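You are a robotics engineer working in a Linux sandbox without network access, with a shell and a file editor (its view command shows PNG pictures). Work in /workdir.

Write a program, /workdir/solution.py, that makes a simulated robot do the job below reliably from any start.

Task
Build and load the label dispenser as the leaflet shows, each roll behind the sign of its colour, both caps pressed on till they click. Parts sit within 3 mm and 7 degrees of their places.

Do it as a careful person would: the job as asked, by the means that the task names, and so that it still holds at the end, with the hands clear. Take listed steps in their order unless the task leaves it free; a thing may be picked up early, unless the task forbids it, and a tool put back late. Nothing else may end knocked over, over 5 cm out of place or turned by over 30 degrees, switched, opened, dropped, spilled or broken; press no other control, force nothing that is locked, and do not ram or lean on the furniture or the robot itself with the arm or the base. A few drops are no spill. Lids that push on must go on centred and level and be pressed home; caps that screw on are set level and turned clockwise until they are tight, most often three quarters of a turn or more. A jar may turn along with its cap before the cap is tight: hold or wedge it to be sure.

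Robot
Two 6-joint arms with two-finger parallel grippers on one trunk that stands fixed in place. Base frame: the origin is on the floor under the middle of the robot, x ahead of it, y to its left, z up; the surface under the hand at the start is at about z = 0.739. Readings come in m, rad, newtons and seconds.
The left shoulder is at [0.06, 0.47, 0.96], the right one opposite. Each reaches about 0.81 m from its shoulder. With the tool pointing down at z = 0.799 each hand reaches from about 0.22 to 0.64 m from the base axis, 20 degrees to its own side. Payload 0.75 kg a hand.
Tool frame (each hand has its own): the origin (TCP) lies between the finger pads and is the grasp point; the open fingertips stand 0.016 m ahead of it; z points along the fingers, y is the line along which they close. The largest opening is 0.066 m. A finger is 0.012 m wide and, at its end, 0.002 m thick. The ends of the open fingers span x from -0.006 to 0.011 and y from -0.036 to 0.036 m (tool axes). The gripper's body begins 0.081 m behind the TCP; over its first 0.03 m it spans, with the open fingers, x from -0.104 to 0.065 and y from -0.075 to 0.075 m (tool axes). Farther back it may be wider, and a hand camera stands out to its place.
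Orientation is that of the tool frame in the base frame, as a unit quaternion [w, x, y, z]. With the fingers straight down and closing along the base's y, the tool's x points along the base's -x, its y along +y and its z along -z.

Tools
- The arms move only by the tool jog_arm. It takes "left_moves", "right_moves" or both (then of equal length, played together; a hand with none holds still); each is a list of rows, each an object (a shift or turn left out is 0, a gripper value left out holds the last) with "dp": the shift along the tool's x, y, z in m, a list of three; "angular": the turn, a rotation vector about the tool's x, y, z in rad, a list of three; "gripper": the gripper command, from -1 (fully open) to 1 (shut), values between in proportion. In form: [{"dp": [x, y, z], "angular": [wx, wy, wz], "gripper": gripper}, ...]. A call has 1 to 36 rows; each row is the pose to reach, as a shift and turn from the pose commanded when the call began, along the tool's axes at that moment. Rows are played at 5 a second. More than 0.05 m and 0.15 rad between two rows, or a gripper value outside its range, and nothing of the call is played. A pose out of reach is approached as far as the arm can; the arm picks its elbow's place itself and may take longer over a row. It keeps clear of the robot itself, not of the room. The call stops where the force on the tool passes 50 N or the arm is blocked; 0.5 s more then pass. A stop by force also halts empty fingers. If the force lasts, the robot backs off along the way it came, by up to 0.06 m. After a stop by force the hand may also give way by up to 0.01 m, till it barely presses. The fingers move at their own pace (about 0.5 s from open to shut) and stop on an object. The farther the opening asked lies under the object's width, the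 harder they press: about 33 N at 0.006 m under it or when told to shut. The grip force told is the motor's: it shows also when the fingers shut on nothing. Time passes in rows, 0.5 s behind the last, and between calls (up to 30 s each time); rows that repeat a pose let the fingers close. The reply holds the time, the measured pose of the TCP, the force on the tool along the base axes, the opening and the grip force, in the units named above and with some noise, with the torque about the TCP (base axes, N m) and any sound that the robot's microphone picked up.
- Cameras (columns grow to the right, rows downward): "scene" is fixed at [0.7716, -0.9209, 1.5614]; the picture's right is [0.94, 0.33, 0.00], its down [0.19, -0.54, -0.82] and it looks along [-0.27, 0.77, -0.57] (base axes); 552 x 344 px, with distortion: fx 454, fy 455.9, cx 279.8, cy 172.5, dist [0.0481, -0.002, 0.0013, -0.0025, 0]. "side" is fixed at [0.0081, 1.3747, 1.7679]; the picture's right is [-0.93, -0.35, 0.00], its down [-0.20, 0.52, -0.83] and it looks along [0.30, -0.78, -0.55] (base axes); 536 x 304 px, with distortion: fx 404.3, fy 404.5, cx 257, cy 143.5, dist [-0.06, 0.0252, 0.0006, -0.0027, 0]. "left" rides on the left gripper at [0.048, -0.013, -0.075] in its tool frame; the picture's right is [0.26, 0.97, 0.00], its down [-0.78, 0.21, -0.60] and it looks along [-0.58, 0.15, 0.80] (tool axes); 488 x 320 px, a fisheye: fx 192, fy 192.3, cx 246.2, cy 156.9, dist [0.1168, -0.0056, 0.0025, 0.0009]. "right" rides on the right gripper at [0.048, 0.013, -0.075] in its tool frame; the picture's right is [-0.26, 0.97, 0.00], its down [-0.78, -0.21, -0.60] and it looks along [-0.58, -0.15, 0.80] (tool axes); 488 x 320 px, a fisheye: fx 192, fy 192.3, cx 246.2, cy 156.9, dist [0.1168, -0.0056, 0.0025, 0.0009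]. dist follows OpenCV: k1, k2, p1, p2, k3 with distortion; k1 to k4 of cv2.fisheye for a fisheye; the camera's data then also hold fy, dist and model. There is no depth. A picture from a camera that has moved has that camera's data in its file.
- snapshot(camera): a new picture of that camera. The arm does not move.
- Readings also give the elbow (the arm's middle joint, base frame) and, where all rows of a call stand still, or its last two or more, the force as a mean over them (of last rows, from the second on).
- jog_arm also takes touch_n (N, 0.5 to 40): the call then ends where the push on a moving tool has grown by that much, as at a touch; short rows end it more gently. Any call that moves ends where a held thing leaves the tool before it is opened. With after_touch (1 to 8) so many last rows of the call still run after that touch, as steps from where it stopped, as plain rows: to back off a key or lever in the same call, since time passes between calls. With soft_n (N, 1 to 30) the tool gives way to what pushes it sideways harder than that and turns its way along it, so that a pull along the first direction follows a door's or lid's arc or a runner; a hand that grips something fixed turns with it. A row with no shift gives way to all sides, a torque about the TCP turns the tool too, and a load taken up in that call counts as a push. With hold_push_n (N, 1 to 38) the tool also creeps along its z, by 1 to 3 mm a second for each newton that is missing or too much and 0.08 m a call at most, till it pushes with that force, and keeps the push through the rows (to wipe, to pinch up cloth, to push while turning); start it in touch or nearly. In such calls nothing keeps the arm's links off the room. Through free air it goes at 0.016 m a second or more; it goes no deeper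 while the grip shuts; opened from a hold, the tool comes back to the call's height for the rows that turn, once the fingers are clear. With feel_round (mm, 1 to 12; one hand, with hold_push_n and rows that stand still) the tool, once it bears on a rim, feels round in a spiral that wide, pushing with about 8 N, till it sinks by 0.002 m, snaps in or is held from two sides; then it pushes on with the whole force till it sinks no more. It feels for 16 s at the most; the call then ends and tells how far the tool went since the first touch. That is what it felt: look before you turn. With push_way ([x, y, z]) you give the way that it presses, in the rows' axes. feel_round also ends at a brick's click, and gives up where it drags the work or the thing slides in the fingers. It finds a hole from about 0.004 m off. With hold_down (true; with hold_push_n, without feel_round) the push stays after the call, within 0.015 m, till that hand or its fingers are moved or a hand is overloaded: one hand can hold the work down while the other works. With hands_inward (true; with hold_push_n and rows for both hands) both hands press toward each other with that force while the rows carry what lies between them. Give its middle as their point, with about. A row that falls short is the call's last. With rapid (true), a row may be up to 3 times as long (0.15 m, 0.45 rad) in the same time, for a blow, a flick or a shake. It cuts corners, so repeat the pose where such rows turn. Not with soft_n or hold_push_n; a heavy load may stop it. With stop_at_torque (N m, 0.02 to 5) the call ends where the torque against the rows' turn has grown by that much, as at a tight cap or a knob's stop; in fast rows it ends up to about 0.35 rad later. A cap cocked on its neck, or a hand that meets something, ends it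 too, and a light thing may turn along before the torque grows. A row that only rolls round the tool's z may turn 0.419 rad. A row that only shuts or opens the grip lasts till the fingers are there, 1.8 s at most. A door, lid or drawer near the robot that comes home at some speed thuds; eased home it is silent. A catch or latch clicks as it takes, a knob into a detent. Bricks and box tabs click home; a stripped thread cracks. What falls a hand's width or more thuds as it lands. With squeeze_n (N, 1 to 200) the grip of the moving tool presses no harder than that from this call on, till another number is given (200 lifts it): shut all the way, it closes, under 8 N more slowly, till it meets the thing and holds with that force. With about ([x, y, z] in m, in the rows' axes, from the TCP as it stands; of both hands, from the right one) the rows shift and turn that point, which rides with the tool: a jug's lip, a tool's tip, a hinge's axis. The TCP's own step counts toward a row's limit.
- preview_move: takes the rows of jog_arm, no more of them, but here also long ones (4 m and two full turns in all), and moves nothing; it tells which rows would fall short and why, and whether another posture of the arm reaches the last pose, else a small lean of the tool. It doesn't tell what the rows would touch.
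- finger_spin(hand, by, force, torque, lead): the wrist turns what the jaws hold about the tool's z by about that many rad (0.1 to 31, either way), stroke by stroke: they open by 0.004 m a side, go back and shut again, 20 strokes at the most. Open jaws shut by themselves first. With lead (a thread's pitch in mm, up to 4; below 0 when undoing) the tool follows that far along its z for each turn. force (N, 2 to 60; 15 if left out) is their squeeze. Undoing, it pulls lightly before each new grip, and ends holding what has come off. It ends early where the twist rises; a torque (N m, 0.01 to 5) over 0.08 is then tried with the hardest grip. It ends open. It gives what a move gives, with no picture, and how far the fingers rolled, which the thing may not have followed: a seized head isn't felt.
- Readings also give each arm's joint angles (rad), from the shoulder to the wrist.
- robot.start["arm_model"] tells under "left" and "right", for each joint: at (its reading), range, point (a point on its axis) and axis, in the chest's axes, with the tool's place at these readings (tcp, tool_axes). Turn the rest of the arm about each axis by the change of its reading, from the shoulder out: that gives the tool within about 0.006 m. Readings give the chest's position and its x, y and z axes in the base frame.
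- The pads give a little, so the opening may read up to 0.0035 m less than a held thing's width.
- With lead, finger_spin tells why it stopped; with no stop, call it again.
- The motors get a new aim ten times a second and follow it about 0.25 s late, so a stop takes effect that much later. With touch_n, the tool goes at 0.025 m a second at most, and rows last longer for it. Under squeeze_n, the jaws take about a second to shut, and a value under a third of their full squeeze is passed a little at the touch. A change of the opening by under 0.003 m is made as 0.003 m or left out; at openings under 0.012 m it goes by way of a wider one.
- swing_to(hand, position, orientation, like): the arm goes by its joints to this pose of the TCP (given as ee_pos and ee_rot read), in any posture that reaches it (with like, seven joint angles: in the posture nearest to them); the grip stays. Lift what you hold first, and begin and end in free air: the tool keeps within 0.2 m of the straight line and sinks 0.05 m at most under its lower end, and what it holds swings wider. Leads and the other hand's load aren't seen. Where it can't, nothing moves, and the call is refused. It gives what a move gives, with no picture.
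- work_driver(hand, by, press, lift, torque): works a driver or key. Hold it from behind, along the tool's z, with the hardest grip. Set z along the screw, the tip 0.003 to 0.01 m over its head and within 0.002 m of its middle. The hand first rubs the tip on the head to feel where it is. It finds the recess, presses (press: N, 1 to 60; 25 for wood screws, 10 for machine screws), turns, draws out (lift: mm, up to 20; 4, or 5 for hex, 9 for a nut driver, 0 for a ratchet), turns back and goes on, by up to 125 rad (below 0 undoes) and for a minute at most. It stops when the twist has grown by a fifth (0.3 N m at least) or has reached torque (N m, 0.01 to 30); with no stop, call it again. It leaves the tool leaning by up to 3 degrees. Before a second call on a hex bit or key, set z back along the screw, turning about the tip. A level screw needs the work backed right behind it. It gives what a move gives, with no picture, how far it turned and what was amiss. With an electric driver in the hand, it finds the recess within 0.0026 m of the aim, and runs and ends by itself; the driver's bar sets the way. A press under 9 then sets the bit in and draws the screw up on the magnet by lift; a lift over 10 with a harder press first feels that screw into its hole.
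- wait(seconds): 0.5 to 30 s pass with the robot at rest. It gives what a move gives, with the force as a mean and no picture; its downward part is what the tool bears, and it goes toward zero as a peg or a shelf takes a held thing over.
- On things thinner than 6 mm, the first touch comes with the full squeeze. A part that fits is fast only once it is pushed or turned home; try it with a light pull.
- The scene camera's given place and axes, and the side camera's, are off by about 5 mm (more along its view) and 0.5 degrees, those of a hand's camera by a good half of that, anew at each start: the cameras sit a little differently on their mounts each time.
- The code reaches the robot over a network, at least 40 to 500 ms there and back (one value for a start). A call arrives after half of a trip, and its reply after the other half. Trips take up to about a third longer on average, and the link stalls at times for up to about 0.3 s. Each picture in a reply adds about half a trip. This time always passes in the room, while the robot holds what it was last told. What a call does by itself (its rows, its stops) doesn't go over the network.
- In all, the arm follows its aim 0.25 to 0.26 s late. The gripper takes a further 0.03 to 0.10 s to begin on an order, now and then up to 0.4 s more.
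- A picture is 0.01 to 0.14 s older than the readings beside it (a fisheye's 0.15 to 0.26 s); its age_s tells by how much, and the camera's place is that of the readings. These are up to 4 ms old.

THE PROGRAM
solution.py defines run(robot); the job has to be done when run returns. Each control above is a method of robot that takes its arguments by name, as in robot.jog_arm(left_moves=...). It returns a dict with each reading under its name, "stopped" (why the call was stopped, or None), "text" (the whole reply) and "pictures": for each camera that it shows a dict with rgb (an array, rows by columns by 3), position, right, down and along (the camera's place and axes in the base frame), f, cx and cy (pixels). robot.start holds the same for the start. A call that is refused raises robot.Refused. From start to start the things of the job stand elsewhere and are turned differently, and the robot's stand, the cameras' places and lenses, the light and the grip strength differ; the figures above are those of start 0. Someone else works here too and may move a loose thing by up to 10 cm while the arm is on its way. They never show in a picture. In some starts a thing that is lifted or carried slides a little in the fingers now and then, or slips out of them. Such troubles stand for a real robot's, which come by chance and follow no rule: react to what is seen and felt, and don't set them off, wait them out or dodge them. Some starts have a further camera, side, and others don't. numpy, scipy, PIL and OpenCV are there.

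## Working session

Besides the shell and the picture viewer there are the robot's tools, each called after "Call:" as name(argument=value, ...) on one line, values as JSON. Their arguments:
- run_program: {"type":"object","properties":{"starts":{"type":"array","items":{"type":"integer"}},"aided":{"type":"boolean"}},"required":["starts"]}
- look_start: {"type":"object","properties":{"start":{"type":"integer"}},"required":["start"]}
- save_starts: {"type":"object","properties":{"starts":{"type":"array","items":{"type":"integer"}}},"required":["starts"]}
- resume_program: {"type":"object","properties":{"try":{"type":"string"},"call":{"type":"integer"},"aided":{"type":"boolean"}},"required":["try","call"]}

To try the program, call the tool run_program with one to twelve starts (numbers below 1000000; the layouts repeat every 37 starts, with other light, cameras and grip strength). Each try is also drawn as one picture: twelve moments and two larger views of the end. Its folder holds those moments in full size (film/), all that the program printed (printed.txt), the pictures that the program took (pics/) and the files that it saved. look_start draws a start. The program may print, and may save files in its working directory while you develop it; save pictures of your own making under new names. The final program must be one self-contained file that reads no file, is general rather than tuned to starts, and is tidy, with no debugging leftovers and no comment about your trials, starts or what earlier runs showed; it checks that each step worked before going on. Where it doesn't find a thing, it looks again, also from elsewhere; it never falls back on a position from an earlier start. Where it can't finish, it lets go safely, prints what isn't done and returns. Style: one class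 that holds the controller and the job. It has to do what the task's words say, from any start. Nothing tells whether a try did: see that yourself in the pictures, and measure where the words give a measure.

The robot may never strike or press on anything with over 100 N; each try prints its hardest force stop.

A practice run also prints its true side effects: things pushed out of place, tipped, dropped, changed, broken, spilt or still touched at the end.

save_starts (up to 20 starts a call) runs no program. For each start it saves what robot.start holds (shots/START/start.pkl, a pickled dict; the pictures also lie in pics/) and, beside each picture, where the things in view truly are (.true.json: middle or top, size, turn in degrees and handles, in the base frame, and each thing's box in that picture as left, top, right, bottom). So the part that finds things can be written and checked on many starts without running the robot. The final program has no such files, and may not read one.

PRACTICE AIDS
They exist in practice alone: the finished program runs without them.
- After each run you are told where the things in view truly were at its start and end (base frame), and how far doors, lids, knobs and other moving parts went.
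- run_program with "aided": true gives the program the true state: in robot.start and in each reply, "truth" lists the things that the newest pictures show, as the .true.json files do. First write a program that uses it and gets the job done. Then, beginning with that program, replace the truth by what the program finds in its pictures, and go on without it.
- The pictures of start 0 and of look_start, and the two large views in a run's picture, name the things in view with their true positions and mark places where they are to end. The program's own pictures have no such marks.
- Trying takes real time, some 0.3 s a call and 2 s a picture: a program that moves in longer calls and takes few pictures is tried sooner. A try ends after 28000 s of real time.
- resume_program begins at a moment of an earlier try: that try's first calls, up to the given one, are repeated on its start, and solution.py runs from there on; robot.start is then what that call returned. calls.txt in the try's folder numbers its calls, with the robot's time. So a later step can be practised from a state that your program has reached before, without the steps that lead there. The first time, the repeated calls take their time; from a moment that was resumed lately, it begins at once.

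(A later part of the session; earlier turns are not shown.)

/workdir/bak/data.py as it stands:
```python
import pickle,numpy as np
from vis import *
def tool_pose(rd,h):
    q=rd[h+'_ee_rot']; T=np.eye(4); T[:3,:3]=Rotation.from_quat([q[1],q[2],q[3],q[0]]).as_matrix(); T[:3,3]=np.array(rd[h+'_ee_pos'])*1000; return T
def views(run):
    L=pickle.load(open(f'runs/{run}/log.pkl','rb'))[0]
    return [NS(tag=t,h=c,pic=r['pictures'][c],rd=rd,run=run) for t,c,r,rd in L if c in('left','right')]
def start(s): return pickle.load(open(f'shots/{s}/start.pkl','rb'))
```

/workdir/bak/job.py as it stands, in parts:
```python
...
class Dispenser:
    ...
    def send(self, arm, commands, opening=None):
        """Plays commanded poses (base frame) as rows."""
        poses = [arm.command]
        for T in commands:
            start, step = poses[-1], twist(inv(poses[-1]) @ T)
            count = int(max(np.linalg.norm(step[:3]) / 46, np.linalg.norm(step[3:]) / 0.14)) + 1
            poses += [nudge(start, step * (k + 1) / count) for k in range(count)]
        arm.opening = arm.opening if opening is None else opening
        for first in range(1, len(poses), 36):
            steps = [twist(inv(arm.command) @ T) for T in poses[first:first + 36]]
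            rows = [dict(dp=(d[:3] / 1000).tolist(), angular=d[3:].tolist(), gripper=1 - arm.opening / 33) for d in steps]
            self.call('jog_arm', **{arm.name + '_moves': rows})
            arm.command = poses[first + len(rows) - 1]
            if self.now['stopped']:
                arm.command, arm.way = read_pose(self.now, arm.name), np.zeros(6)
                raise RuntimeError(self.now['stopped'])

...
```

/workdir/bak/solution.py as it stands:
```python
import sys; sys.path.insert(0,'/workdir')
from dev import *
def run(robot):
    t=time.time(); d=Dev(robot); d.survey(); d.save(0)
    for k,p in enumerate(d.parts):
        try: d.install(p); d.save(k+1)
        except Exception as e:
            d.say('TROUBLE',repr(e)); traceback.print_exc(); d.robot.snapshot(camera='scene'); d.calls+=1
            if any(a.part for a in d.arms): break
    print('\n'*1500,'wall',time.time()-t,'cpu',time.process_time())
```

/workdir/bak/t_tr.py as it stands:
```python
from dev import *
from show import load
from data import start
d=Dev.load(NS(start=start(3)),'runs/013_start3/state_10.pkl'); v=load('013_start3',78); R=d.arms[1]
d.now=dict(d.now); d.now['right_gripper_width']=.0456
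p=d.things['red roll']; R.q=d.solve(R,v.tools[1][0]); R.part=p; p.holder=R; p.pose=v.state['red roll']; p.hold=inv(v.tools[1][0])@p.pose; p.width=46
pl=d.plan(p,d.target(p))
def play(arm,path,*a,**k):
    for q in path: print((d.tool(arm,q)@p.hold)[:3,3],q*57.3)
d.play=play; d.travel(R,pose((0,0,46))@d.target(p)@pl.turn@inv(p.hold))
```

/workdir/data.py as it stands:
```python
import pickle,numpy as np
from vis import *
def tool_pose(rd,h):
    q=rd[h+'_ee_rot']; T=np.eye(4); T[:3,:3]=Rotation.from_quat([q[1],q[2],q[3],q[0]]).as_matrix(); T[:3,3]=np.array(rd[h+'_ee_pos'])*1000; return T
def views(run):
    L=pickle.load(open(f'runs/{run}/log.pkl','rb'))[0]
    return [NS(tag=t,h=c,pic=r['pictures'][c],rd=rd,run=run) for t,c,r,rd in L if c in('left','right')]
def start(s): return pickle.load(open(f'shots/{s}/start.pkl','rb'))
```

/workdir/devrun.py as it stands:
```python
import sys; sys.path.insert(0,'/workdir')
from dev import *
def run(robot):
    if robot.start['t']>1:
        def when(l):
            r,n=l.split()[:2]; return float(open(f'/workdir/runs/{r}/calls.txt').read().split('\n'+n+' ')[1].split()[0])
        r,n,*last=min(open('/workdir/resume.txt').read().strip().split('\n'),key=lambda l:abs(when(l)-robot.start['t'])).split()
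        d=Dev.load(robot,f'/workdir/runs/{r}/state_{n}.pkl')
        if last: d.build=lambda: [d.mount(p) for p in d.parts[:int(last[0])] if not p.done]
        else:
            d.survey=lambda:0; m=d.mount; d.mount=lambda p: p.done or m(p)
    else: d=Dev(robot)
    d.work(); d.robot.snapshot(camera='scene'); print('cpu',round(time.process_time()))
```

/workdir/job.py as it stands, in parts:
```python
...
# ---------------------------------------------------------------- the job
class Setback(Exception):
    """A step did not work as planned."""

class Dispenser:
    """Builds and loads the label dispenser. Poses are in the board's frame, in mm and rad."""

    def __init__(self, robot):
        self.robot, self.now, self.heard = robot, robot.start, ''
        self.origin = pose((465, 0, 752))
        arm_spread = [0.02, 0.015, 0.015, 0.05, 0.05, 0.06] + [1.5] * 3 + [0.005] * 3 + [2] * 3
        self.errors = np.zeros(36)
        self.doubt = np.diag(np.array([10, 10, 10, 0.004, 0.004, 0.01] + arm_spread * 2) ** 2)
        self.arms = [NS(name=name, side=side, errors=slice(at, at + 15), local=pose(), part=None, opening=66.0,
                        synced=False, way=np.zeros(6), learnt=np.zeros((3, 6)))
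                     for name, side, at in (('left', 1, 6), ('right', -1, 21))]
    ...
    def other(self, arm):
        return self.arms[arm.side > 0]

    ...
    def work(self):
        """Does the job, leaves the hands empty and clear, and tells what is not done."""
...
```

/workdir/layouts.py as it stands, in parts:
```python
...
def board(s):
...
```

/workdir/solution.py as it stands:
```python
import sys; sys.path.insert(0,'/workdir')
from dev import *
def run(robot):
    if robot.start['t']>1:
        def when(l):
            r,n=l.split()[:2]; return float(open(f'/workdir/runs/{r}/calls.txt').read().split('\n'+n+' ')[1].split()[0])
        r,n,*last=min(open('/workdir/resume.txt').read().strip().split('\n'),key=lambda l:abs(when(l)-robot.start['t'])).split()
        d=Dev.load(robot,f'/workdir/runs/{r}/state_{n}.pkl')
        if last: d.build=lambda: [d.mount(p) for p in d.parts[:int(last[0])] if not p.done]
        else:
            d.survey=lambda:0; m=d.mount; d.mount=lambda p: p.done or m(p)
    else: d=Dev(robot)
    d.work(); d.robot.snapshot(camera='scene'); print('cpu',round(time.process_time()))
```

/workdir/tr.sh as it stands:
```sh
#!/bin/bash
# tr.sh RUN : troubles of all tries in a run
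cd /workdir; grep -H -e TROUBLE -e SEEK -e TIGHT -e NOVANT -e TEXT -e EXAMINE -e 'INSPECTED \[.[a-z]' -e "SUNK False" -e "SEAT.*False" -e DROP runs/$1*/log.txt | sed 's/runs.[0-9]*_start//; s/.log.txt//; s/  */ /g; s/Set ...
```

```bash
cd /workdir && ./tr.sh 024; ./tr.sh 025; grep -h -e plan -e TOOK runs/02[45]*/log.txt | cut -c1-150; cat vis.py
```

```text
17:94 SEEK divider 2 loose True [26, 27] [7.7, 7.5, 7.0] mid [ 75.1 282.6 26.3] 1 -7 3]
17:147 SEEK divider 3 loose True [43, 44] [15.1, 14.5, 14.5] mid [ 62.6 243.7 12. ] 1537 48 57]
17:153 SEEK divider 3 loose True [45, 46] [12.3, 11.3, 9.7] mid [ 75.1 327.9 27. ] 10 1 1]
17:191 SEEK divider 4 loose True [58, 59] [16.6, 16.3, 21.9] mid [ 62.5 243.6 12.1] 1546 49 59]
25:132 SEEK divider 3 loose True [39, 40] [6.6, 6.3, 6.2] mid [ 75.3 331. 26.5] -144 -7 1]
25:169 SEEK divider 4 loose True [52, 53] [13.7, 13.3, 22.1] mid [ 74.5 306.2 12.6] -1542 -6 -5]
25:172 TIGHT left -17 [ 81.9 305.7 79.7]
25:217 SEEK divider 4 held False [65, 66] [13.0, 13.0, 13.0] mid [64.8 90.2 66.1] 1 7 1]
94 plan divider 2 0.9s cost 9.1 left at [-20.   0.  33.] dir [24.4  0.1] cam 88 HANDOVER [20.  0. 33.]
102   TOOK divider 2 w 4.1 slip [1.1 0.0 0.5 | 0 -4 -0]
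102 plan divider 2 0.3s cost 5.5 left at [-19.    0.   33.4] dir [24.3  0.1] cam 88 HANDOVER [20.  0. 33.]
117   TOOK divider 2 w 4.3 slip [0.4 -0.0 0.3 | 1 -3 -1]
117 plan divider 2 0.0s cost 1.5 right at [20.3 -0.1 33.4] dir [-15.   38.9] cam 73
153 plan divider 3 0.1s cost 1.9 left at [ 0.  0. 38.] dir [24.1  0.5] cam 88
161   TOOK divider 3 w 4.3 slip [-0.0 -0.2 -1.1 | -4 -2 -0]
161 plan divider 3 0.0s cost 0.9 left at [-0.1 -0.  36.9] dir [23.8  0.3] cam 88
191 plan divider 4 1.5s cost 14.0 left at [10.   8.  27.5] dir [ 0.4 -1.4] cam 75 HANDOVER [-20.   0.  33.]
200   TOOK divider 4 w 54.1 slip [0.7 0.7 0.1 | -1 -2 3]
200 plan divider 4 0.1s cost 5.7 left at [10.6  8.8 27.6] dir [-0.3 -0.6] cam 75 HANDOVER [-20.   0.  33.]
215   TOOK divider 4 w 4.1 slip [1.0 -0.0 -0.7 | -0 -1 -0]
215 plan divider 4 0.0s cost 2.2 right at [-19.   -0.   32.3] dir [ 1.7 43.8] cam 33
132 plan divider 3 8.2s cost 13.8 left at [-42.   0.  45.] dir [ 0.4 -8.2] cam 74
142   TOOK divider 3 w 4.3 slip [-0.8 0.0 -0.5 | 0 4 -0]
142 plan divider 3 0.0s cost 2.4 left at [-42.6   0.   44.6] dir [ 0.3 -8.4] cam 74
169 plan divider 4 0.5s cost 16.3 left at [10.  -8.  27.5] dir [0.4 1.7] cam 75 HANDOVER [42.  0. 45.]
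180   TOOK divider 4 w 54.1 slip [1.1 -0.5 0.1 | 0 -2 -5]
180 plan divider 4 0.0s cost 10.5 left at [11.  -8.6 27.6] dir [-0.6  1.6] cam 74 HANDOVER [42.  0. 45.]
195   TOOK divider 4 w 4.3 slip [-0.3 -0.2 0.2 | 1 5 4]
195 plan divider 4 0.6s cost 4.0 right at [41.9 -0.1 45. ] dir [ 6.5 43.7] cam 38 HANDOVER [ 0. -0. 38.]
210   TOOK divider 4 w 4.3 slip [-0.7 -0.0 -0.4 | 0 0 1]
210 plan divider 4 0.0s cost 0.1 left at [-0.7 -0.  37.6] dir [-37.4 -32.9] cam 63
import re
from functools import lru_cache
from itertools import product
from types import SimpleNamespace as NS

import cv2
import numpy as np
from scipy.linalg import block_diag
from scipy.spatial.transform import Rotation

# ---------------------------------------------------------------- geometry (mm, rad)
def pose(p=(0, 0, 0), w=(0, 0, 0)):
    """A 4x4 transform from a shift and a rotation vector."""
    T = np.eye(4)
    T[:3, :3] = cv2.Rodrigues(np.asarray(w, float))[0]
    T[:3, 3] = p
    return T

def poses(p, w):
    """A stack of transforms from rows of shifts and rotation vectors."""
    T = np.tile(np.eye(4), (len(w), 1, 1))
    T[:, :3, :3], T[:, :3, 3] = Rotation.from_rotvec(w).as_matrix(), p
    return T

inv = np.linalg.inv

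def twist(T):
    """The shift and the rotation vector of a transform, as one vector."""
    return np.r_[T[:3, 3], Rotation.from_matrix(T[:3, :3]).as_rotvec()]

def nudge(T, d):
    return T @ pose(d[:3], d[3:])

def apply(T, P):
    return np.asarray(P) @ T[:3, :3].T + T[:3, 3]

def unit(v):
    return v / np.maximum(np.linalg.norm(v, axis=-1, keepdims=True), 1e-12)

def shortfall(value, wanted):
    """A cost that rises from 0 to 1 as value falls from wanted to 0."""
    return np.maximum(1 - value / np.asarray(wanted), 0) ** 2

def camera_pose(pic):
    T = np.eye(4)
    T[:3, :3] = Rotation.from_matrix(np.c_[pic['right'], pic['down'], pic['along']]).as_matrix()
    T[:3, 3] = np.asarray(pic['position']) * 1000
    return T

def distort(pic, x, y):
    k1, k2, p1, p2, k3 = pic['dist']
    r2 = x * x + y * y
    g = 1 + r2 * (k1 + r2 * (k2 + r2 * k3))
    return (x * g + 2 * p1 * x * y + p2 * (r2 + 2 * x * x),
            y * g + p1 * (r2 + 2 * y * y) + 2 * p2 * x * y)

def fisheye_radius(pic, th):
    k, t2 = pic['dist'], th * th
    return th * (1 + t2 * (k[0] + t2 * (k[1] + t2 * (k[2] + t2 * k[3]))))

def project(pic, P):
    """Pixels of points given in the camera's frame."""
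    x, y, z = P[..., 0], P[..., 1], P[..., 2]
    if pic['model'] == 'fisheye':
        r = np.maximum(np.hypot(x, y), 1e-9)
        g = fisheye_radius(pic, np.arctan2(r, z)) / r
        x, y = x * g, y * g
    else:
        z = np.maximum(z, 0.6 * np.hypot(x, y) + 1e-6)
        x, y = distort(pic, x / z, y / z)
    return np.stack([pic['f'] * x + pic['cx'], pic['fy'] * y + pic['cy']], -1)

def rays(pic, uv):
    """Unit directions, in the camera's frame, of pixels."""
    x, y = (uv[..., 0] - pic['cx']) / pic['f'], (uv[..., 1] - pic['cy']) / pic['fy']
    if pic['model'] == 'fisheye':
        r = np.maximum(np.hypot(x, y), 1e-9)
        table = np.linspace(0, 1.6, 800)
        th = np.interp(r, fisheye_radius(pic, table), table)
        return np.stack([np.sin(th) * x / r, np.sin(th) * y / r, np.cos(th)], -1)
    a, b = x, y
    for _ in range(6):
        da, db = distort(pic, a, b)
        a, b = a + x - da, b + y - db
    return unit(np.stack([a, b, np.ones_like(a)], -1))

# ---------------------------------------------------------------- shapes
def box(x, y, z, colour, side=None, edges='xyz'):
    """A block between the given limits; side is the colour of its upright faces, edges names those that are true."""
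    lo, hi = np.sort(np.array([x, y, z], float), 1).T
    colour = np.array(colour, float)
    return NS(lo=lo, hi=hi, axis=None, colour=colour, side=colour if side is None else np.array(side, float), edges=edges)

def cylinder(axis, centre, radius, span, colour, side=None, edges='xyz'):
    """A cylinder along an axis; centre gives its two other coordinates, side the colour of its mantle."""
    limits = [(c - radius, c + radius) for c in centre]
    limits.insert(axis, span)
    solid = box(*limits, colour, side, edges)
    solid.axis, solid.radius = axis, radius
    return solid

def surface(solids, step):
    """Points spread over the surfaces of solids."""
    points = []
    for s in solids:
        axes = [np.linspace(a, b, int((b - a) / step) + 2) for a, b in zip(s.lo, s.hi)]
        P = np.stack(np.meshgrid(*axes), -1).reshape(-1, 3)
        P = P[((P == s.lo) | (P == s.hi)).any(1)]
        if s.axis is not None:
            out = (P - (s.lo + s.hi) / 2) * (np.arange(3) != s.axis)
            P = P - out * np.maximum(1 - s.radius / np.maximum(np.linalg.norm(out, axis=1, keepdims=True), 1e-6), 0)
        points.append(P)
    return np.concatenate(points)

def cast_solid(s, o, d):
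    """Distance along rays from o to a solid, and the normal where they meet it."""
    safe = np.where(np.abs(d) < 1e-9, 1e-9, d)
    a, b = (s.lo - o) / safe, (s.hi - o) / safe
    near, far = np.minimum(a, b), np.maximum(a, b)
    if s.axis is None:
        k = near.argmax(1)
        t0, t1 = near.max(1), far.min(1)
        return np.where((t0 < t1) & (t0 > 0), t0, np.inf), -np.eye(3)[k] * np.sign(safe)
    across = np.arange(3) != s.axis
    q, e = (o - (s.lo + s.hi) / 2) * across, d * across
    A, B = np.maximum((e * e).sum(1), 1e-12), e @ q
    disc = B * B - A * (q @ q - s.radius ** 2)
    root = np.sqrt(np.maximum(disc, 0))
    m0, m1 = (-B - root) / A, (-B + root) / A
    t0, t1 = np.maximum(m0, near[:, s.axis]), np.minimum(m1, far[:, s.axis])
    normal = np.where((m0 > near[:, s.axis])[:, None], (q + e * m0[:, None]) / s.radius, -np.sign(safe) * ~across)
    return np.where((disc > 0) & (t0 < t1) & (t0 > 0), t0, np.inf), normal

def cast(bodies, eye, d):
    """Depth, colour and body index that rays from eye meet among (solids, pose) pairs."""
    depth = np.full(len(d), np.inf)
    colour = np.full((len(d), 3), 90.0)
    index = np.full(len(d), -1)
    for k, (solids, T) in enumerate(bodies):
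        o, local = apply(inv(T), eye), d @ T[:3, :3]
        for s in solids:
            mid, reach = (s.lo + s.hi) / 2 - o, np.linalg.norm(s.hi - s.lo) / 2
            gap = mid @ mid - reach ** 2
            i = np.flatnonzero(local @ mid > np.sqrt(gap)) if gap > 0 else np.arange(len(d))
            if not len(i):
                continue
            t, n = cast_solid(s, o, local[i])
            hit = t < depth[i] - 1e-4
            i, n = i[hit], n[hit]
            flat = np.abs(n[:, 2 if s.axis is None else s.axis]) > 0.9
            light = 0.62 + 0.38 * (n @ T[2, :3])
            depth[i], index[i] = t[hit], k
            colour[i] = np.where(flat[:, None], s.colour, s.side) * light[:, None]
    return depth, colour, index

def edge_points(solids, eye, step=2.0):
    """Points along the edges and outlines of solids seen from eye, their tangents, and whether their edge is short."""
    found = []

    def line(a, axis, s):
        length = s.hi[axis] - s.lo[axis]
        if length < 4 or 'xyz'[axis] not in s.edges:
            return
        n = max(int((length - 3) / step), 2)
        P = np.tile(a, (n, 1))
        P[:, axis] = s.lo[axis] + 1.5 + (np.arange(n) + 0.5) / n * (length - 3)
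        found.append((P, np.tile(np.eye(3)[axis], (n, 1)), np.full(n, n == 2)))
    for s in solids:
        if not s.edges:
            continue
        thin = s.hi - s.lo < 0.5
        ends = [(s.hi[k],) if thin[k] else (s.lo[k], s.hi[k]) for k in range(3)]
        if s.axis is None:
            for axis in range(3):
                for u in ends[(axis + 1) % 3]:
                    for v in ends[(axis + 2) % 3]:
                        line(np.roll([0.0, u, v], axis), axis, s)
            continue
        mid = (s.lo + s.hi) / 2
        u, v = np.eye(3)[(s.axis + 1) % 3], np.eye(3)[(s.axis + 2) % 3]
        a = np.linspace(0, 2 * np.pi, max(int(2 * np.pi * s.radius / step), 16), endpoint=False)[:, None]
        for end in ends[s.axis]:
            P = mid + s.radius * (np.cos(a) * u + np.sin(a) * v)
            P[:, s.axis] = end
            found.append((P, np.cos(a) * v - np.sin(a) * u, np.full(len(P), s.radius < 10)))
        x, y = (eye - mid) @ u, (eye - mid) @ v
        half = np.arccos(min(s.radius / max(np.hypot(x, y), 1e-6), 1))
        for b in np.arctan2(y, x) + np.array([half, -half]):
            line(mid + s.radius * (np.cos(b) * u + np.sin(b) * v), s.axis, s)
    return [np.concatenate(column) for column in zip(*found)]

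# ---------------------------------------------------------------- the gripper
# The finger on the +y side as (z, x from, x to, y from, y to) sections; y counts from the pad.
FINGER = np.array([(-82, -25, 19, 7, 30), (-60, -27, 20, 7, 28), (-54, -27, 25, 7, 28), (-45, -24, 25, 6, 26),
                   (-38, -21, 20, 5, 24), (-25, -17, 17, 4, 19), (18, -2, 8.5, 0, 1)], float)
# The corners of that finger's outline as its own camera sees it.
OUTLINE = [(8.3, 0.6, 17.9), (-1.6, 0.1, 17.9), (-23.5, 6.0, -45), (16.9, 19.1, -25)]
SLICES = (18, 14, 10, 5, 0, -6, -13, -25, -38, -45, -54, -60, -82)

def finger(z):
    return [np.interp(z, FINGER[:, 0], column) for column in FINGER[:, 1:].T]

def free_view(pic, mount, opening):
    """The pixels that show the room, not the rim of the lens or the hand's own fingers."""
    h, w = pic['rgb'].shape[:2]
    mask = np.zeros((h, w), np.uint8)
    if mount is not None:
        share = np.linspace(0, 1, 5)[:, None, None]
        a, b = np.triu_indices(8, 1)
        for ends, side in product(zip(SLICES, SLICES[1:]), (-1, 1)):
            P = np.array([(x, side * (opening / 2 + y), z) for z in ends for x in finger(z)[:2] for y in finger(z)[2:]])
            uv = project(pic, apply(inv(mount), (P[a] * share + P[b] * (1 - share)).reshape(-1, 3)))
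            cv2.fillConvexPoly(mask, cv2.convexHull(np.round(uv).astype(np.int32)), 1)
        x, y = np.meshgrid(np.arange(w) - w / 2, np.arange(h) - h / 2)
        mask[np.hypot(x, y) > w / 2 - 2] = 1
    mask[[0, -1]] = mask[:, [0, -1]] = 1
    return cv2.dilate(mask, cv2.getStructuringElement(cv2.MORPH_ELLIPSE, (5, 5))) == 0

# ---------------------------------------------------------------- fitting shapes to a picture
def sample(image, uv):
    shape = uv.shape[:-1] + image.shape[2:]
    if not uv.size:
        return np.zeros(shape, np.float32)
    flat = uv.reshape(-1, uv.shape[-2], 2).astype(np.float32)
    return cv2.remap(image, flat, None, cv2.INTER_LINEAR, borderMode=cv2.BORDER_CONSTANT).reshape(shape)

def features(rgb):
    """Brightness and two hues, on a logarithmic scale."""
    r, g, b = np.moveaxis(np.log(rgb + 15), -1, 0)
    return np.stack([(r + g + b) / 3, 2 * (r - g), r + g - 2 * b], -1).astype(np.float32)

def visible_edges(view, bodies, k, spacing=3.0):
    """The edge points of body k that stand out in a view.

    Their contrast is the step in features across them, and how much shadows may add to that in brightness."""
    (solids, T), C = bodies[k], view.camera
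    P, along, short = edge_points(solids, apply(inv(T), C[:3, 3]))
    M = inv(C) @ T
    Q = apply(M, P)
    uv = project(view.pic, Q)
    step = project(view.pic, Q + 0.2 * along @ M[:3, :3].T) - uv
    pace = np.linalg.norm(step, axis=1) * np.where(short, 20, 10)
    i = np.flatnonzero((np.diff(np.floor(np.cumsum(np.minimum(pace / spacing, 1))), prepend=0) > 0)
                       & (sample(view.free, uv) > 0.99))
    normal = unit(step[i])[:, ::-1] * (1, -1)
    d = rays(view.pic, np.concatenate([uv[i], uv[i] + 1.2 * normal, uv[i] - 1.2 * normal])) @ C[:3, :3].T
    depth, colour, _ = cast(bodies + view.others, C[:3, 3], d)
    (depth, ahead, behind), look = depth.reshape(3, len(i)), features(colour).reshape(3, len(i), 3)
    gap = np.abs(np.minimum(ahead, 1e4) - np.minimum(behind, 1e4))
    contrast = np.c_[look[1] - look[2], np.select([gap < 6, gap < 5e3], [0.2, 0.5], 1.5)]
    ok = (depth > np.linalg.norm(Q[i], axis=1) - 1.0) & ((np.linalg.norm(contrast[:, :3], axis=1) > 0.25) | (gap > 5e3))
    return NS(P=P[i][ok], normal=normal[ok], contrast=contrast[ok], owner=np.full(ok.sum(), k))

def edge_profiles(view, uv, normal, contrast, reach):
    """How steeply the picture steps at half-pixel offsets along each normal, and how strongly in the expected way."""
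    line = uv[:, None] + np.arange(-2 * reach - 2, 2 * reach + 3)[:, None] / 2 * normal[:, None]
    side = (normal[:, ::-1] * (1, -1))[:, None]
    rgb = sum(sample(view.rgb, line + s * side) for s in (-1, 0, 1)) / 3
    slope = np.linalg.norm(rgb[:, 4:] - rgb[:, :-4], axis=2) * (sample(view.free, line)[:, 2:-2] > 0.5)
    level = np.linalg.norm(rgb[:, 4:] + rgb[:, :-4], axis=2) / 2
    step = (features(rgb[:, 4:]) - features(rgb[:, :-4])) / 0.6
    wanted, leeway = contrast[:, None, :3], contrast[:, None, 3:]
    wanted = wanted + np.clip(step - wanted, -leeway, leeway) * (1, 0, 0)
    size = np.hypot(np.linalg.norm(wanted, axis=2), 0.15)
    likeness = np.maximum((step * wanted).sum(2), 0) / np.maximum(np.linalg.norm(step, axis=2) * size, (step ** 2).sum(2) + 1e-6)
    return np.stack([slope, np.minimum(slope / (level + 40), 0.25) * likeness ** 2])

def find_edges(slope, strength, reach):
    """The offset of the likeliest edge in each profile, and its strength from 0 to 1."""
    offsets = np.arange(-2 * reach, 2 * reach + 1) / 2
    peak = (slope[:, 1:-1] >= slope[:, :-2]) & (slope[:, 1:-1] > slope[:, 2:])
    merit = np.sqrt(strength[:, 1:-1]) * peak * np.exp(-0.7 * (offsets[1:-1] / reach) ** 2)
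    j, n = merit.argmax(1) + 1, np.arange(len(slope))
    a, b, c = slope[n, j - 1], slope[n, j], slope[n, j + 1]
    offset = offsets[j] + 0.25 * np.clip((a - c) / np.minimum(a - 2 * b + c, -1e-6), -1, 1)
    return offset, np.clip((strength[n, j] - 0.02) / 0.06, 0, 1) * (merit.max(1) > 0)

def pixel_slopes(pic, Q, normal):
    """Pixels along each normal per mm that a point moves in the camera's frame."""
    uv = project(pic, Q)
    return np.stack([((project(pic, Q + 0.1 * e) - uv) * normal).sum(1) * 10 for e in np.eye(3)], 1)

def make_view(pic, mount=None, opening=66.0):
    return NS(pic=pic, others=[], rgb=cv2.GaussianBlur(pic['rgb'].astype(np.float32), (0, 0), 0.6),
              free=free_view(pic, mount, opening).astype(np.float32))

def match_colours(view, C, bodies, spread, rounds=7, count=1500, seed=0):
    """Coarse search for the camera's pose by the pattern of colours.

    spread(z) turns standard normal numbers into a camera pose; gives the best pose and its correlation."""
    rng = np.random.default_rng(seed)
    h, w = view.free.shape
    uv = np.stack(np.meshgrid(np.arange(-60, w + 60, 3.0), np.arange(-60, h + 60, 3.0)), -1).reshape(-1, 2)
    d = rays(view.pic, uv) @ C[:3, :3].T
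    depth, colour, _ = cast(bodies, C[:3, 3], d)
    P = C[:3, 3] + d * np.minimum(depth, 1e4)[:, None]
    keep = rng.permutation(np.flatnonzero((np.abs(P[:, 0]) < 180) & (np.abs(P[:, 1]) < 420)))[:900]
    if len(keep) < 100:
        return C, 0.0
    P, colour = P[keep].astype(np.float32), colour[keep]
    want, seen = features(colour), features(view.rgb)
    mean, cov = np.zeros(6), np.eye(6)
    for k in range(rounds):
        blur = max(5 * 0.7 ** k, 1.0)
        image = cv2.GaussianBlur(seen * view.free[..., None], (0, 0), blur)
        image /= cv2.GaussianBlur(view.free, (0, 0), blur)[..., None] + 1e-3
        Z = rng.multivariate_normal(mean, cov, count if k < 2 else count // 3)
        cameras = np.array([spread(z) for z in Z], np.float32)
        uv = project(view.pic, (P - cameras[:, None, :3, 3]) @ cameras[:, :3, :3])
        weight = sample(view.free, uv)[..., None]
        total = weight.sum(1, keepdims=True) + 1e-3
        a, b = sample(image, uv), want[None]
        a, b = ((v - (v * weight).sum(1, keepdims=True) / total) * weight for v in (a, b))
        score = (a * b).sum((1, 2)) / np.sqrt((a * a).sum((1, 2)) * (b * b).sum((1, 2)) + 1e-6)
        score *= np.minimum(total[:, 0, 0] / 150, 1)
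        order = np.argsort(-score)[:25]
        share = np.linspace(1, 0.1, len(order)) ** 2
        mean = np.average(Z[order], 0, share)
        cov = np.cov(Z[order].T, aweights=share) * 1.2 + 0.15 * cov * (k > 0) + 1e-4 * np.eye(6)
    return spread(Z[order[0]]), float(score[order[0]])

def motion_slopes(pic, Q, normal, frame):
    """Pixels along each normal per unit of the six motions of the points Q about a frame."""
    G = pixel_slopes(pic, Q, normal)
    return np.c_[G @ frame[:3, :3], np.cross(Q - frame[:3, 3], G) @ frame[:3, :3]]

def search_edges(strength, J, x, reach):
    """The step from x, sought far and wide, that brings the most edge points onto edges."""
    rng = np.random.default_rng(0)
    strength = np.clip((strength - 0.02) / 0.1, 0, 1).astype(np.float32)
    strength = np.sqrt(strength) - 0.5 * np.sqrt(strength).mean(1, keepdims=True)
    mean, cov = -x, np.eye(len(x)) * 1.3
    rows = np.arange(len(J))[:, None]
    for blur in np.geomspace(reach / 3, 1.5, 6):
        image = cv2.GaussianBlur(strength, (2 * int(2.5 * blur) + 1, 1), blur) * (blur / 3 + 0.5)
        Z = np.r_[[mean, 0 * mean], rng.multivariate_normal(mean, cov, 700)]
        at = np.round(2 * (J @ Z.T + reach)).astype(int)
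        gain = np.where((at >= 0) & (at < image.shape[1]), image[rows, np.clip(at, 0, image.shape[1] - 1)], 0)
        score = gain.sum(0) / np.sqrt(len(J)) - 0.08 * ((Z + x) ** 2).sum(1)
        best = Z[np.argsort(-score)[:16]]
        share = np.linspace(1, 0.1, len(best)) ** 2
        mean, cov = np.average(best, 0, share), 1.3 * np.cov(best.T, aweights=share) + 0.15 * cov
    return mean

def align(edges, spread, reaches, noise=1.0):
    """Fits the motions spread @ x, x being standard normal, for which a model's edges lie on those of pictures.

    edges(motions, reach) gives the edge points' profiles, how they move and how plainly they should show.
    Gives the motions, their covariance, the number of edge points and the share of them that were found."""
    eye = np.eye(len(spread))
    x, cov = np.zeros(len(spread)), eye
    for reach in reaches:
        (slope, strength), J, plain = edges(spread @ x, reach)
        J = J @ spread
        if len(J) < 4:
            match = 0.0
            break
        if reach > 5:
            x = x + search_edges(strength, J, x, reach)
            continue
        offset, weight = find_edges(slope, strength, reach)
        step = np.zeros(len(x))
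        for scale in (reach / 2, reach / 3, reach / 4, reach / 4):
            w = weight * np.sqrt(plain) / (1 + ((offset - J @ step) / scale) ** 2) / noise ** 2
            cov = inv(J.T @ (J * w[:, None]) + eye)
            step = cov @ (J.T @ (w * offset) - x)
        x = x + step
        match = np.average(weight * (np.abs(offset - J @ step) < 1.0), weights=plain)
    return NS(twists=(spread @ x).reshape(-1, 6), cov=spread @ cov @ spread.T, seen=len(J), match=match)

def fit_mount(pic, mount, opening):
    """Where the camera truly sits on the tool, from the outlines of the open fingers."""
    view = make_view(pic)
    front, back, heel, flank = np.array(OUTLINE, float)
    P, along, inside = [], [], []
    for side in (-1, 1):
        for a, b, share in ((front, back, np.linspace(0.3, 0.7, 4)), (back, heel, np.linspace(0.06, 0.9, 30)),
                            (front, flank, np.linspace(0.1, 0.85, 24))):
            for out, value in ((P, a + (b - a) * share[:, None]), (along, a + (b - a) * (share[:, None] + 0.01)),
                               (inside, np.tile((front + back + heel + flank) / 4, (len(share), 1)))):
                out.append((value + (0, opening / 2, 0)) * (1, side, 1))
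    P, along, inside = (np.concatenate(v) for v in (P, along, inside))
    def edges(x, reach):
        M = inv(nudge(mount, x))
        Q = apply(M, P)
        uv = project(pic, Q)
        normal = unit(project(pic, apply(M, along)) - uv)[:, ::-1] * (1, -1)
        normal *= np.sign(((uv - project(pic, apply(M, inside))) * normal).sum(1))[:, None]
        return edge_profiles(view, uv, normal, np.eye(4)[:1], reach), -motion_slopes(pic, Q, normal, np.eye(4)), np.ones(len(P))
    fit = align(edges, np.diag([1.8, 1.8, 3.5, 0.005, 0.005, 0.005]), (24, 8, 3, 2, 2))
    return nudge(mount, fit.twists[0])

def track(views, bodies, used, motions, reaches, noise=1.0):
    """Fits motions of (solids, pose) bodies to the edges that those numbered in used show in views.

    A motion is (numbers of the bodies that it moves, its frame, its 6x6 spread in that frame)."""
    memory = [NS(x=None) for _ in views]

    def edges(x, reach):
        places, frames, profiles = np.array([T for _, T in bodies]), [], []
        for (members, F, _), d in reversed(list(zip(motions, x.reshape(-1, 6)))):
            places[members] = nudge(F, d) @ inv(F) @ places[members]
            frames.insert(0, nudge(F, d))
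        for view, last in zip(views, memory):
            if last.x is None or (np.abs(last.J) @ np.abs(x - last.x)).max(initial=0) > 4:
                moved = [(solids, T) for (solids, _), T in zip(bodies, places)]
                sets = [vars(visible_edges(view, moved, k)) for k in used]
                vars(last).update({key: np.concatenate([s[key] for s in sets]) for key in sets[0]}, x=x)
            M = (inv(view.camera) @ places)[last.owner]
            Q = np.einsum('nij,nj->ni', M[:, :3, :3], last.P) + M[:, :3, 3]
            last.J = np.hstack([motion_slopes(view.pic, Q, last.normal, inv(view.camera) @ F) * np.isin(last.owner, members)[:, None]
                                for (members, _, _), F in zip(motions, frames)])
            profiles.append(edge_profiles(view, project(view.pic, Q), last.normal, last.contrast, reach))
        contrast = np.concatenate([last.contrast for last in memory])
        plain = np.clip(1.25 * np.linalg.norm(contrast[:, :3], axis=1) - 0.6 * contrast[:, 3], 0.12, 1)
        return np.concatenate(profiles, 1), np.concatenate([last.J for last in memory]), plain
    return align(edges, block_diag(*(spread for _, _, spread in motions)), reaches, noise)

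# ---------------------------------------------------------------- seeking a part by its colours
def clues(view, bodies, solids):
    """How much better each solid's colours explain the pixels of a view than the bodies do, and the bodies' depth."""
    h, w = view.free.shape
    uv = np.stack(np.meshgrid(np.arange(0.5, w, 2), np.arange(0.5, h, 2)), -1)
    eye, d = view.camera[:3, 3], rays(view.pic, uv).reshape(-1, 3) @ view.camera[:3, :3].T
    depth, colour, _ = cast(bodies + view.others, eye, d)
    inside = (np.abs(eye + d * np.minimum(depth, 1e4)[:, None] + (10, 0, 0)) < (175, 430, 400)).all(1)
    cell = np.arange(len(d)).reshape(uv.shape[:2]).repeat(2, 0).repeat(2, 1)[:h, :w]
    depth, known, trusted, seen = depth[cell], features(colour)[cell], inside[cell] * view.free, features(view.rgb)
    if trusted.any():
        seen -= np.median((seen - known)[trusted > 0], 0)
        light = cv2.blur(np.clip(seen - known, -0.3, 0.3) * trusted[..., None], (91, 91))
        seen -= light / (cv2.blur(trusted, (91, 91))[..., None] + 0.05)

    def misfit(wanted, darker, brighter):
        off = seen - wanted
        shade = (off[..., 0] - np.clip(off[..., 0], -darker, brighter)) / 0.3
        hue = np.linalg.norm(off[..., 1:], axis=-1) / (0.4 + 0.3 * np.linalg.norm(wanted[..., 1:], axis=-1))
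        return np.minimum(shade ** 2 + hue ** 2, 1).astype(np.float32)
    strange = cv2.erode(misfit(known, 0.2, 0), np.ones((2, 2), np.uint8))
    own = [np.minimum(misfit(features(s.colour), 0.3, 0.2), misfit(features(s.side), 0.55, 0.25)) for s in solids]
    return (np.where(trusted, strange, 0.05) - own) * view.free, depth

def hunt(views, bodies, solids, place, seeds, steps):
    """The likeliest poses of solids that stand among bodies, best first, each with its score.

    place(X) gives poses and their odds for rows of numbers; the search climbs from the rows seeds by steps."""
    rng = np.random.default_rng(0)
    points = np.concatenate([np.c_[P, np.full(len(P), k)] for k, P in enumerate(surface([s], 4) for s in solids)])
    points = rng.permutation(points)[:120]
    maps = [clues(view, bodies, solids) for view in views]

    def rate(X, points):
        (T, odds), score = place(X), 0
        for view, (gain, depth) in zip(views, maps):
            M = (inv(view.camera) @ T).astype(np.float32)
            Q = points[:, :3].astype(np.float32) @ M[:, :3, :3].swapaxes(1, 2) + M[:, None, :3, 3]
            uv = np.clip(project(view.pic, Q), 0, np.array(depth.shape[::-1]) - 1)
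            u, v = np.moveaxis(np.round(uv).astype(int), -1, 0)
            shown = depth[v, u] > np.linalg.norm(Q, axis=2) - 5
            uv -= uv.mean(1, keepdims=True)
            size = np.abs(np.linalg.det(uv.swapaxes(1, 2) @ uv / len(points))) ** 0.25
            score += (gain[points[:, 3].astype(int), v, u] * shown).mean(1) * size
        return score * odds
    X = seeds[np.argsort(-rate(seeds, points[:30]))[:600]]
    for scale in np.geomspace(1.5, 0.2, 12):
        trials = X + rng.normal(size=(7, *X.shape)) * (rng.random((7, *X.shape)) < 0.7) * steps * scale
        trials[0] = X
        scores = rate(np.concatenate(trials), points).reshape(7, -1)
        order = np.argsort(-scores.max(0))[:max(2 * len(X) // 3, 60)]
        X, scores = trials[scores.argmax(0), range(len(X))][order], scores.max(0)[order]
    found = []
    for k, x in enumerate(X):
        if all(np.abs((x - X[n]) / np.maximum(steps, 0.01)).max() > 1.5 for n in found):
            found.append(k)
    return list(zip(place(X[found])[0], scores[found]))[:5]
```

```bash
cd /workdir && cat t_tr.py; python3 t_tr.py 023 "yellow roll" 0 14 22 23 24; python3 t_tr.py 023 "near roller" 0 14 22 23 24; grep -h -e "RELEASE.*roll " -e "SEAT.*roll " runs/023_start0/log.txt
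```

```text
from err import *
import re
for s in sys.argv[3:]:
    run=f'runs/{sys.argv[1]}_start{s}'; R=records(run); G=gauge(R); n=sys.argv[2]; plans=[(int(l.split()[0]),re.search(r'plan (.*?) \S+s cost',l)[1]) for l in open(run+'/log.txt') if ' plan ' in l]
    o=''; last=None
    for c,_,_,truth,O,state in R:
        m=state[n][:3,3]; c_=[apply(inv(G),np.array(t['centre'])*1000) for t in truth or [] if t['name']==NAME[key(n)]]
        if not c_ or abs(m[1])>100 or m[2]>(60 if 'roller' in n else 86): continue
        p=min(c_,key=lambda p:np.linalg.norm(p-m))
        if np.linalg.norm(p-m)<10 and (last is None or abs(p[1]-last)>.5): last=p[1]; k,nm=[x for x in plans if x[0]<c][-1]; o+=f' | {c}({nm[:8]}+{c-k}) {p[1]:.1f}'
    print(s,o,'  ',[l.split('RELEASE '+n)[1].strip() for l in open(run+'/log.txt') if 'RELEASE '+n in l])
0  | 430(yellow r+24) 1.8 | 538(red sign+17) 2.8    ['0.6 1.2 1.0 0.7']
14  | 446(yellow r+17) -0.8 | 451(yellow r+22) 0.2    ['-0.5 0.0 0.4 0.5']
22  | 376(yellow r+22) 0.6    ['0.6 0.2 0.8 -0.9']
23  | 428(yellow r+15) 1.6 | 436(yellow r+23) 0.6    ['0.3 0.2 -0.1 -0.0']
24  | 375(yellow r+14) 0.4 | 380(yellow r+19) -0.8 | 499(green ro+23) 0.3    ['-0.1 0.2 -1.0 -0.4']
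0  | 251(near rol+14) 1.2 | 257(near rol+20) 0.2    ['0.6 0.4 0.6 1.2']
14  | 284(near rol+12) -1.0 | 289(near rol+17) 0.0    ['0.1 0.2 0.1 0.2']
22  | 206(near rol+14) 0.6 | 211(near rol+19) -0.4    ['-0.3 -0.7 -0.0 0.3']
23  | 222(near rol+13) 0.7 | 484(red roll+21) -0.3 | 514(green ro+19) 0.7    ['-0.1 -0.1 -0.1 -0.4']
24  | 209(near rol+14) 1.4 | 216(near rol+21) -0.7    ['0.1 -0.8 -0.7 -0.5']
429   RELEASE yellow roll 0.6 1.2 1.0 0.7
431   SEAT yellow roll True 240 0.75 [0.4 1.2 0.5 | -1 -0 1] 240 0.80 [0.7 -0.1 0.6 | -48 -9 0]
476   RELEASE red roll 0.7 0.7 0.7 0.4
478   SEAT red roll True 210 0.70 [-0.9 0.8 0.5 | -0 0 -1] 210 0.73 [-1.5 0.5 0.7 | -15 -2 -6]
508   RELEASE green roll -0.2 -0.4 -0.4 -0.2
510   SEAT green roll True 228 0.85 [0.0 -0.4 0.7 | 1 0 3] 228 0.88 [0.0 -0.1 0.9 | 10 -1 8]
631   SEAT yellow roll False 192 0.79 [-1.0 2.7 1.3 | 1 -0 1] 184 0.81 [-1.3 2.7 1.7 | 2 -0 -1]
631   SEAT red roll True 226 0.73 [-0.7 1.1 0.6 | 1 0 4] 226 0.74 [-1.5 0.9 1.7 | 13 0 4]
631   SEAT green roll True 320 0.69 [-0.3 -0.4 0.2 | 0 0 1] 320 0.69 [-0.7 -0.2 0.5 | 6 -1 1]
```

```bash
cd /workdir && python3 - <<'E'
import re
s=open('job.py').read()
s=s.replace('''class Setback(Exception):
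    """A step did not work as planned."""

''','').replace('Setback','RuntimeError')
s=s.replace('''    """Builds and loads the label dispenser. Poses are in the board's frame, in mm and rad."""''','''    """Builds and loads the label dispenser.

    Poses are in the board's frame, in mm and rad. A step that does not work raises RuntimeError."""''')
open('job.py','w').write(s)
s=open('dev.py').read().replace('Setback','RuntimeError'); open('dev.py','w').write(s)
E
sed -i 's/s\/Setback\/\//s\/RuntimeError\/\//' tr.sh
cat > build.py <<'E'
import re
HEAD='''"""Builds and loads the label dispenser in the leaflet's order: dividers, rollers, guide bar, caps, rolls, signs.

The kit is known by its shapes and colours. The fixed cameras find its board. The hands' cameras fit the shapes to
what they see, which tells where the tools, the base and the parts truly are. One hand takes a part and, where reach
asks for it, passes it to the other. The idle hand watches while the part is set down, and both look at how it sits.
A part that was moved, has slid or has fallen is sought anew.
"""
'''
TAIL='''
def run(robot):
    Dispenser(robot).work()
'''
body='\n'.join(re.sub(r'^from (vis|kin|kit) import \*\n','',open(f+'.py').read()) for f in ('vis','kin','kit','job'))+TAIL
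lines=body.split('\n'); out=[]; in_def=False
for l in lines:
    top=l and not l[0].isspace()
    if top:
        starts=l.startswith(('def ','class ','@','# ---'))
        prev=next((x for x in reversed(out) if x),'')
        glued=prev.startswith(('@','#')) and out[-1]!=''
        if (starts or in_def) and not glued:
            while out and out[-1]=='': out.pop()
            out+=['','']
        in_def=l.startswith(('def ','class '))
    out.append(l.rstrip())
open('solution.py','w').write(HEAD+'\n'.join(out))
E
python3 build.py; python3 -m pyflakes solution.py 2>&1 | head; python3 -m pycodestyle --max-line-length=140 solution.py 2>&1 | head; python3 -c "import solution"; wc solution.py; awk 'length>130' solution.py | wc -l; sed -n 1,30p solution.py; cp solution.py bak/sol_v1.py
```

```text
python3.13: No module named pyflakes
python3.13: No module named pycodestyle
 1579 11328 86719 solution.py
8
"""Builds and loads the label dispenser in the leaflet's order: dividers, rollers, guide bar, caps, rolls, signs.

The kit is known by its shapes and colours. The fixed cameras find its board. The hands' cameras fit the shapes to
what they see, which tells where the tools, the base and the parts truly are. One hand takes a part and, where reach
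asks for it, passes it to the other. The idle hand watches while the part is set down, and both look at how it sits.
A part that was moved, has slid or has fallen is sought anew.
"""
import re
from functools import lru_cache
from itertools import product
from types import SimpleNamespace as NS

import cv2
import numpy as np
from scipy.linalg import block_diag
from scipy.spatial.transform import Rotation


# ---------------------------------------------------------------- geometry (mm, rad)
def pose(p=(0, 0, 0), w=(0, 0, 0)):
    """A 4x4 transform from a shift and a rotation vector."""
    T = np.eye(4)
    T[:3, :3] = cv2.Rodrigues(np.asarray(w, float))[0]
    T[:3, 3] = p
    return T


def poses(p, w):
    """A stack of transforms from rows of shifts and rotation vectors."""
    T = np.tile(np.eye(4), (len(w), 1, 1))
```

```bash
cd /workdir && for r in 019 020 021 022 023; do echo $r $(ls -d runs/${r}_* | sed 's/.*start//' | sort -n); done; du -sh runs; df -h . | tail -1; cp devrun.py solution.py
```

```text
019 3 7 9 12
020 13 16 21 22 23 24
021 2 3 4 6 7 9 10 12 15 16 20 32
022 1 5 8 9 11 13 18 19 27 29 32 36
023 0 14 17 21 22 23 24 25
5.1G	runs
/dev/vda        252G  6.6G   75G   9% /
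```

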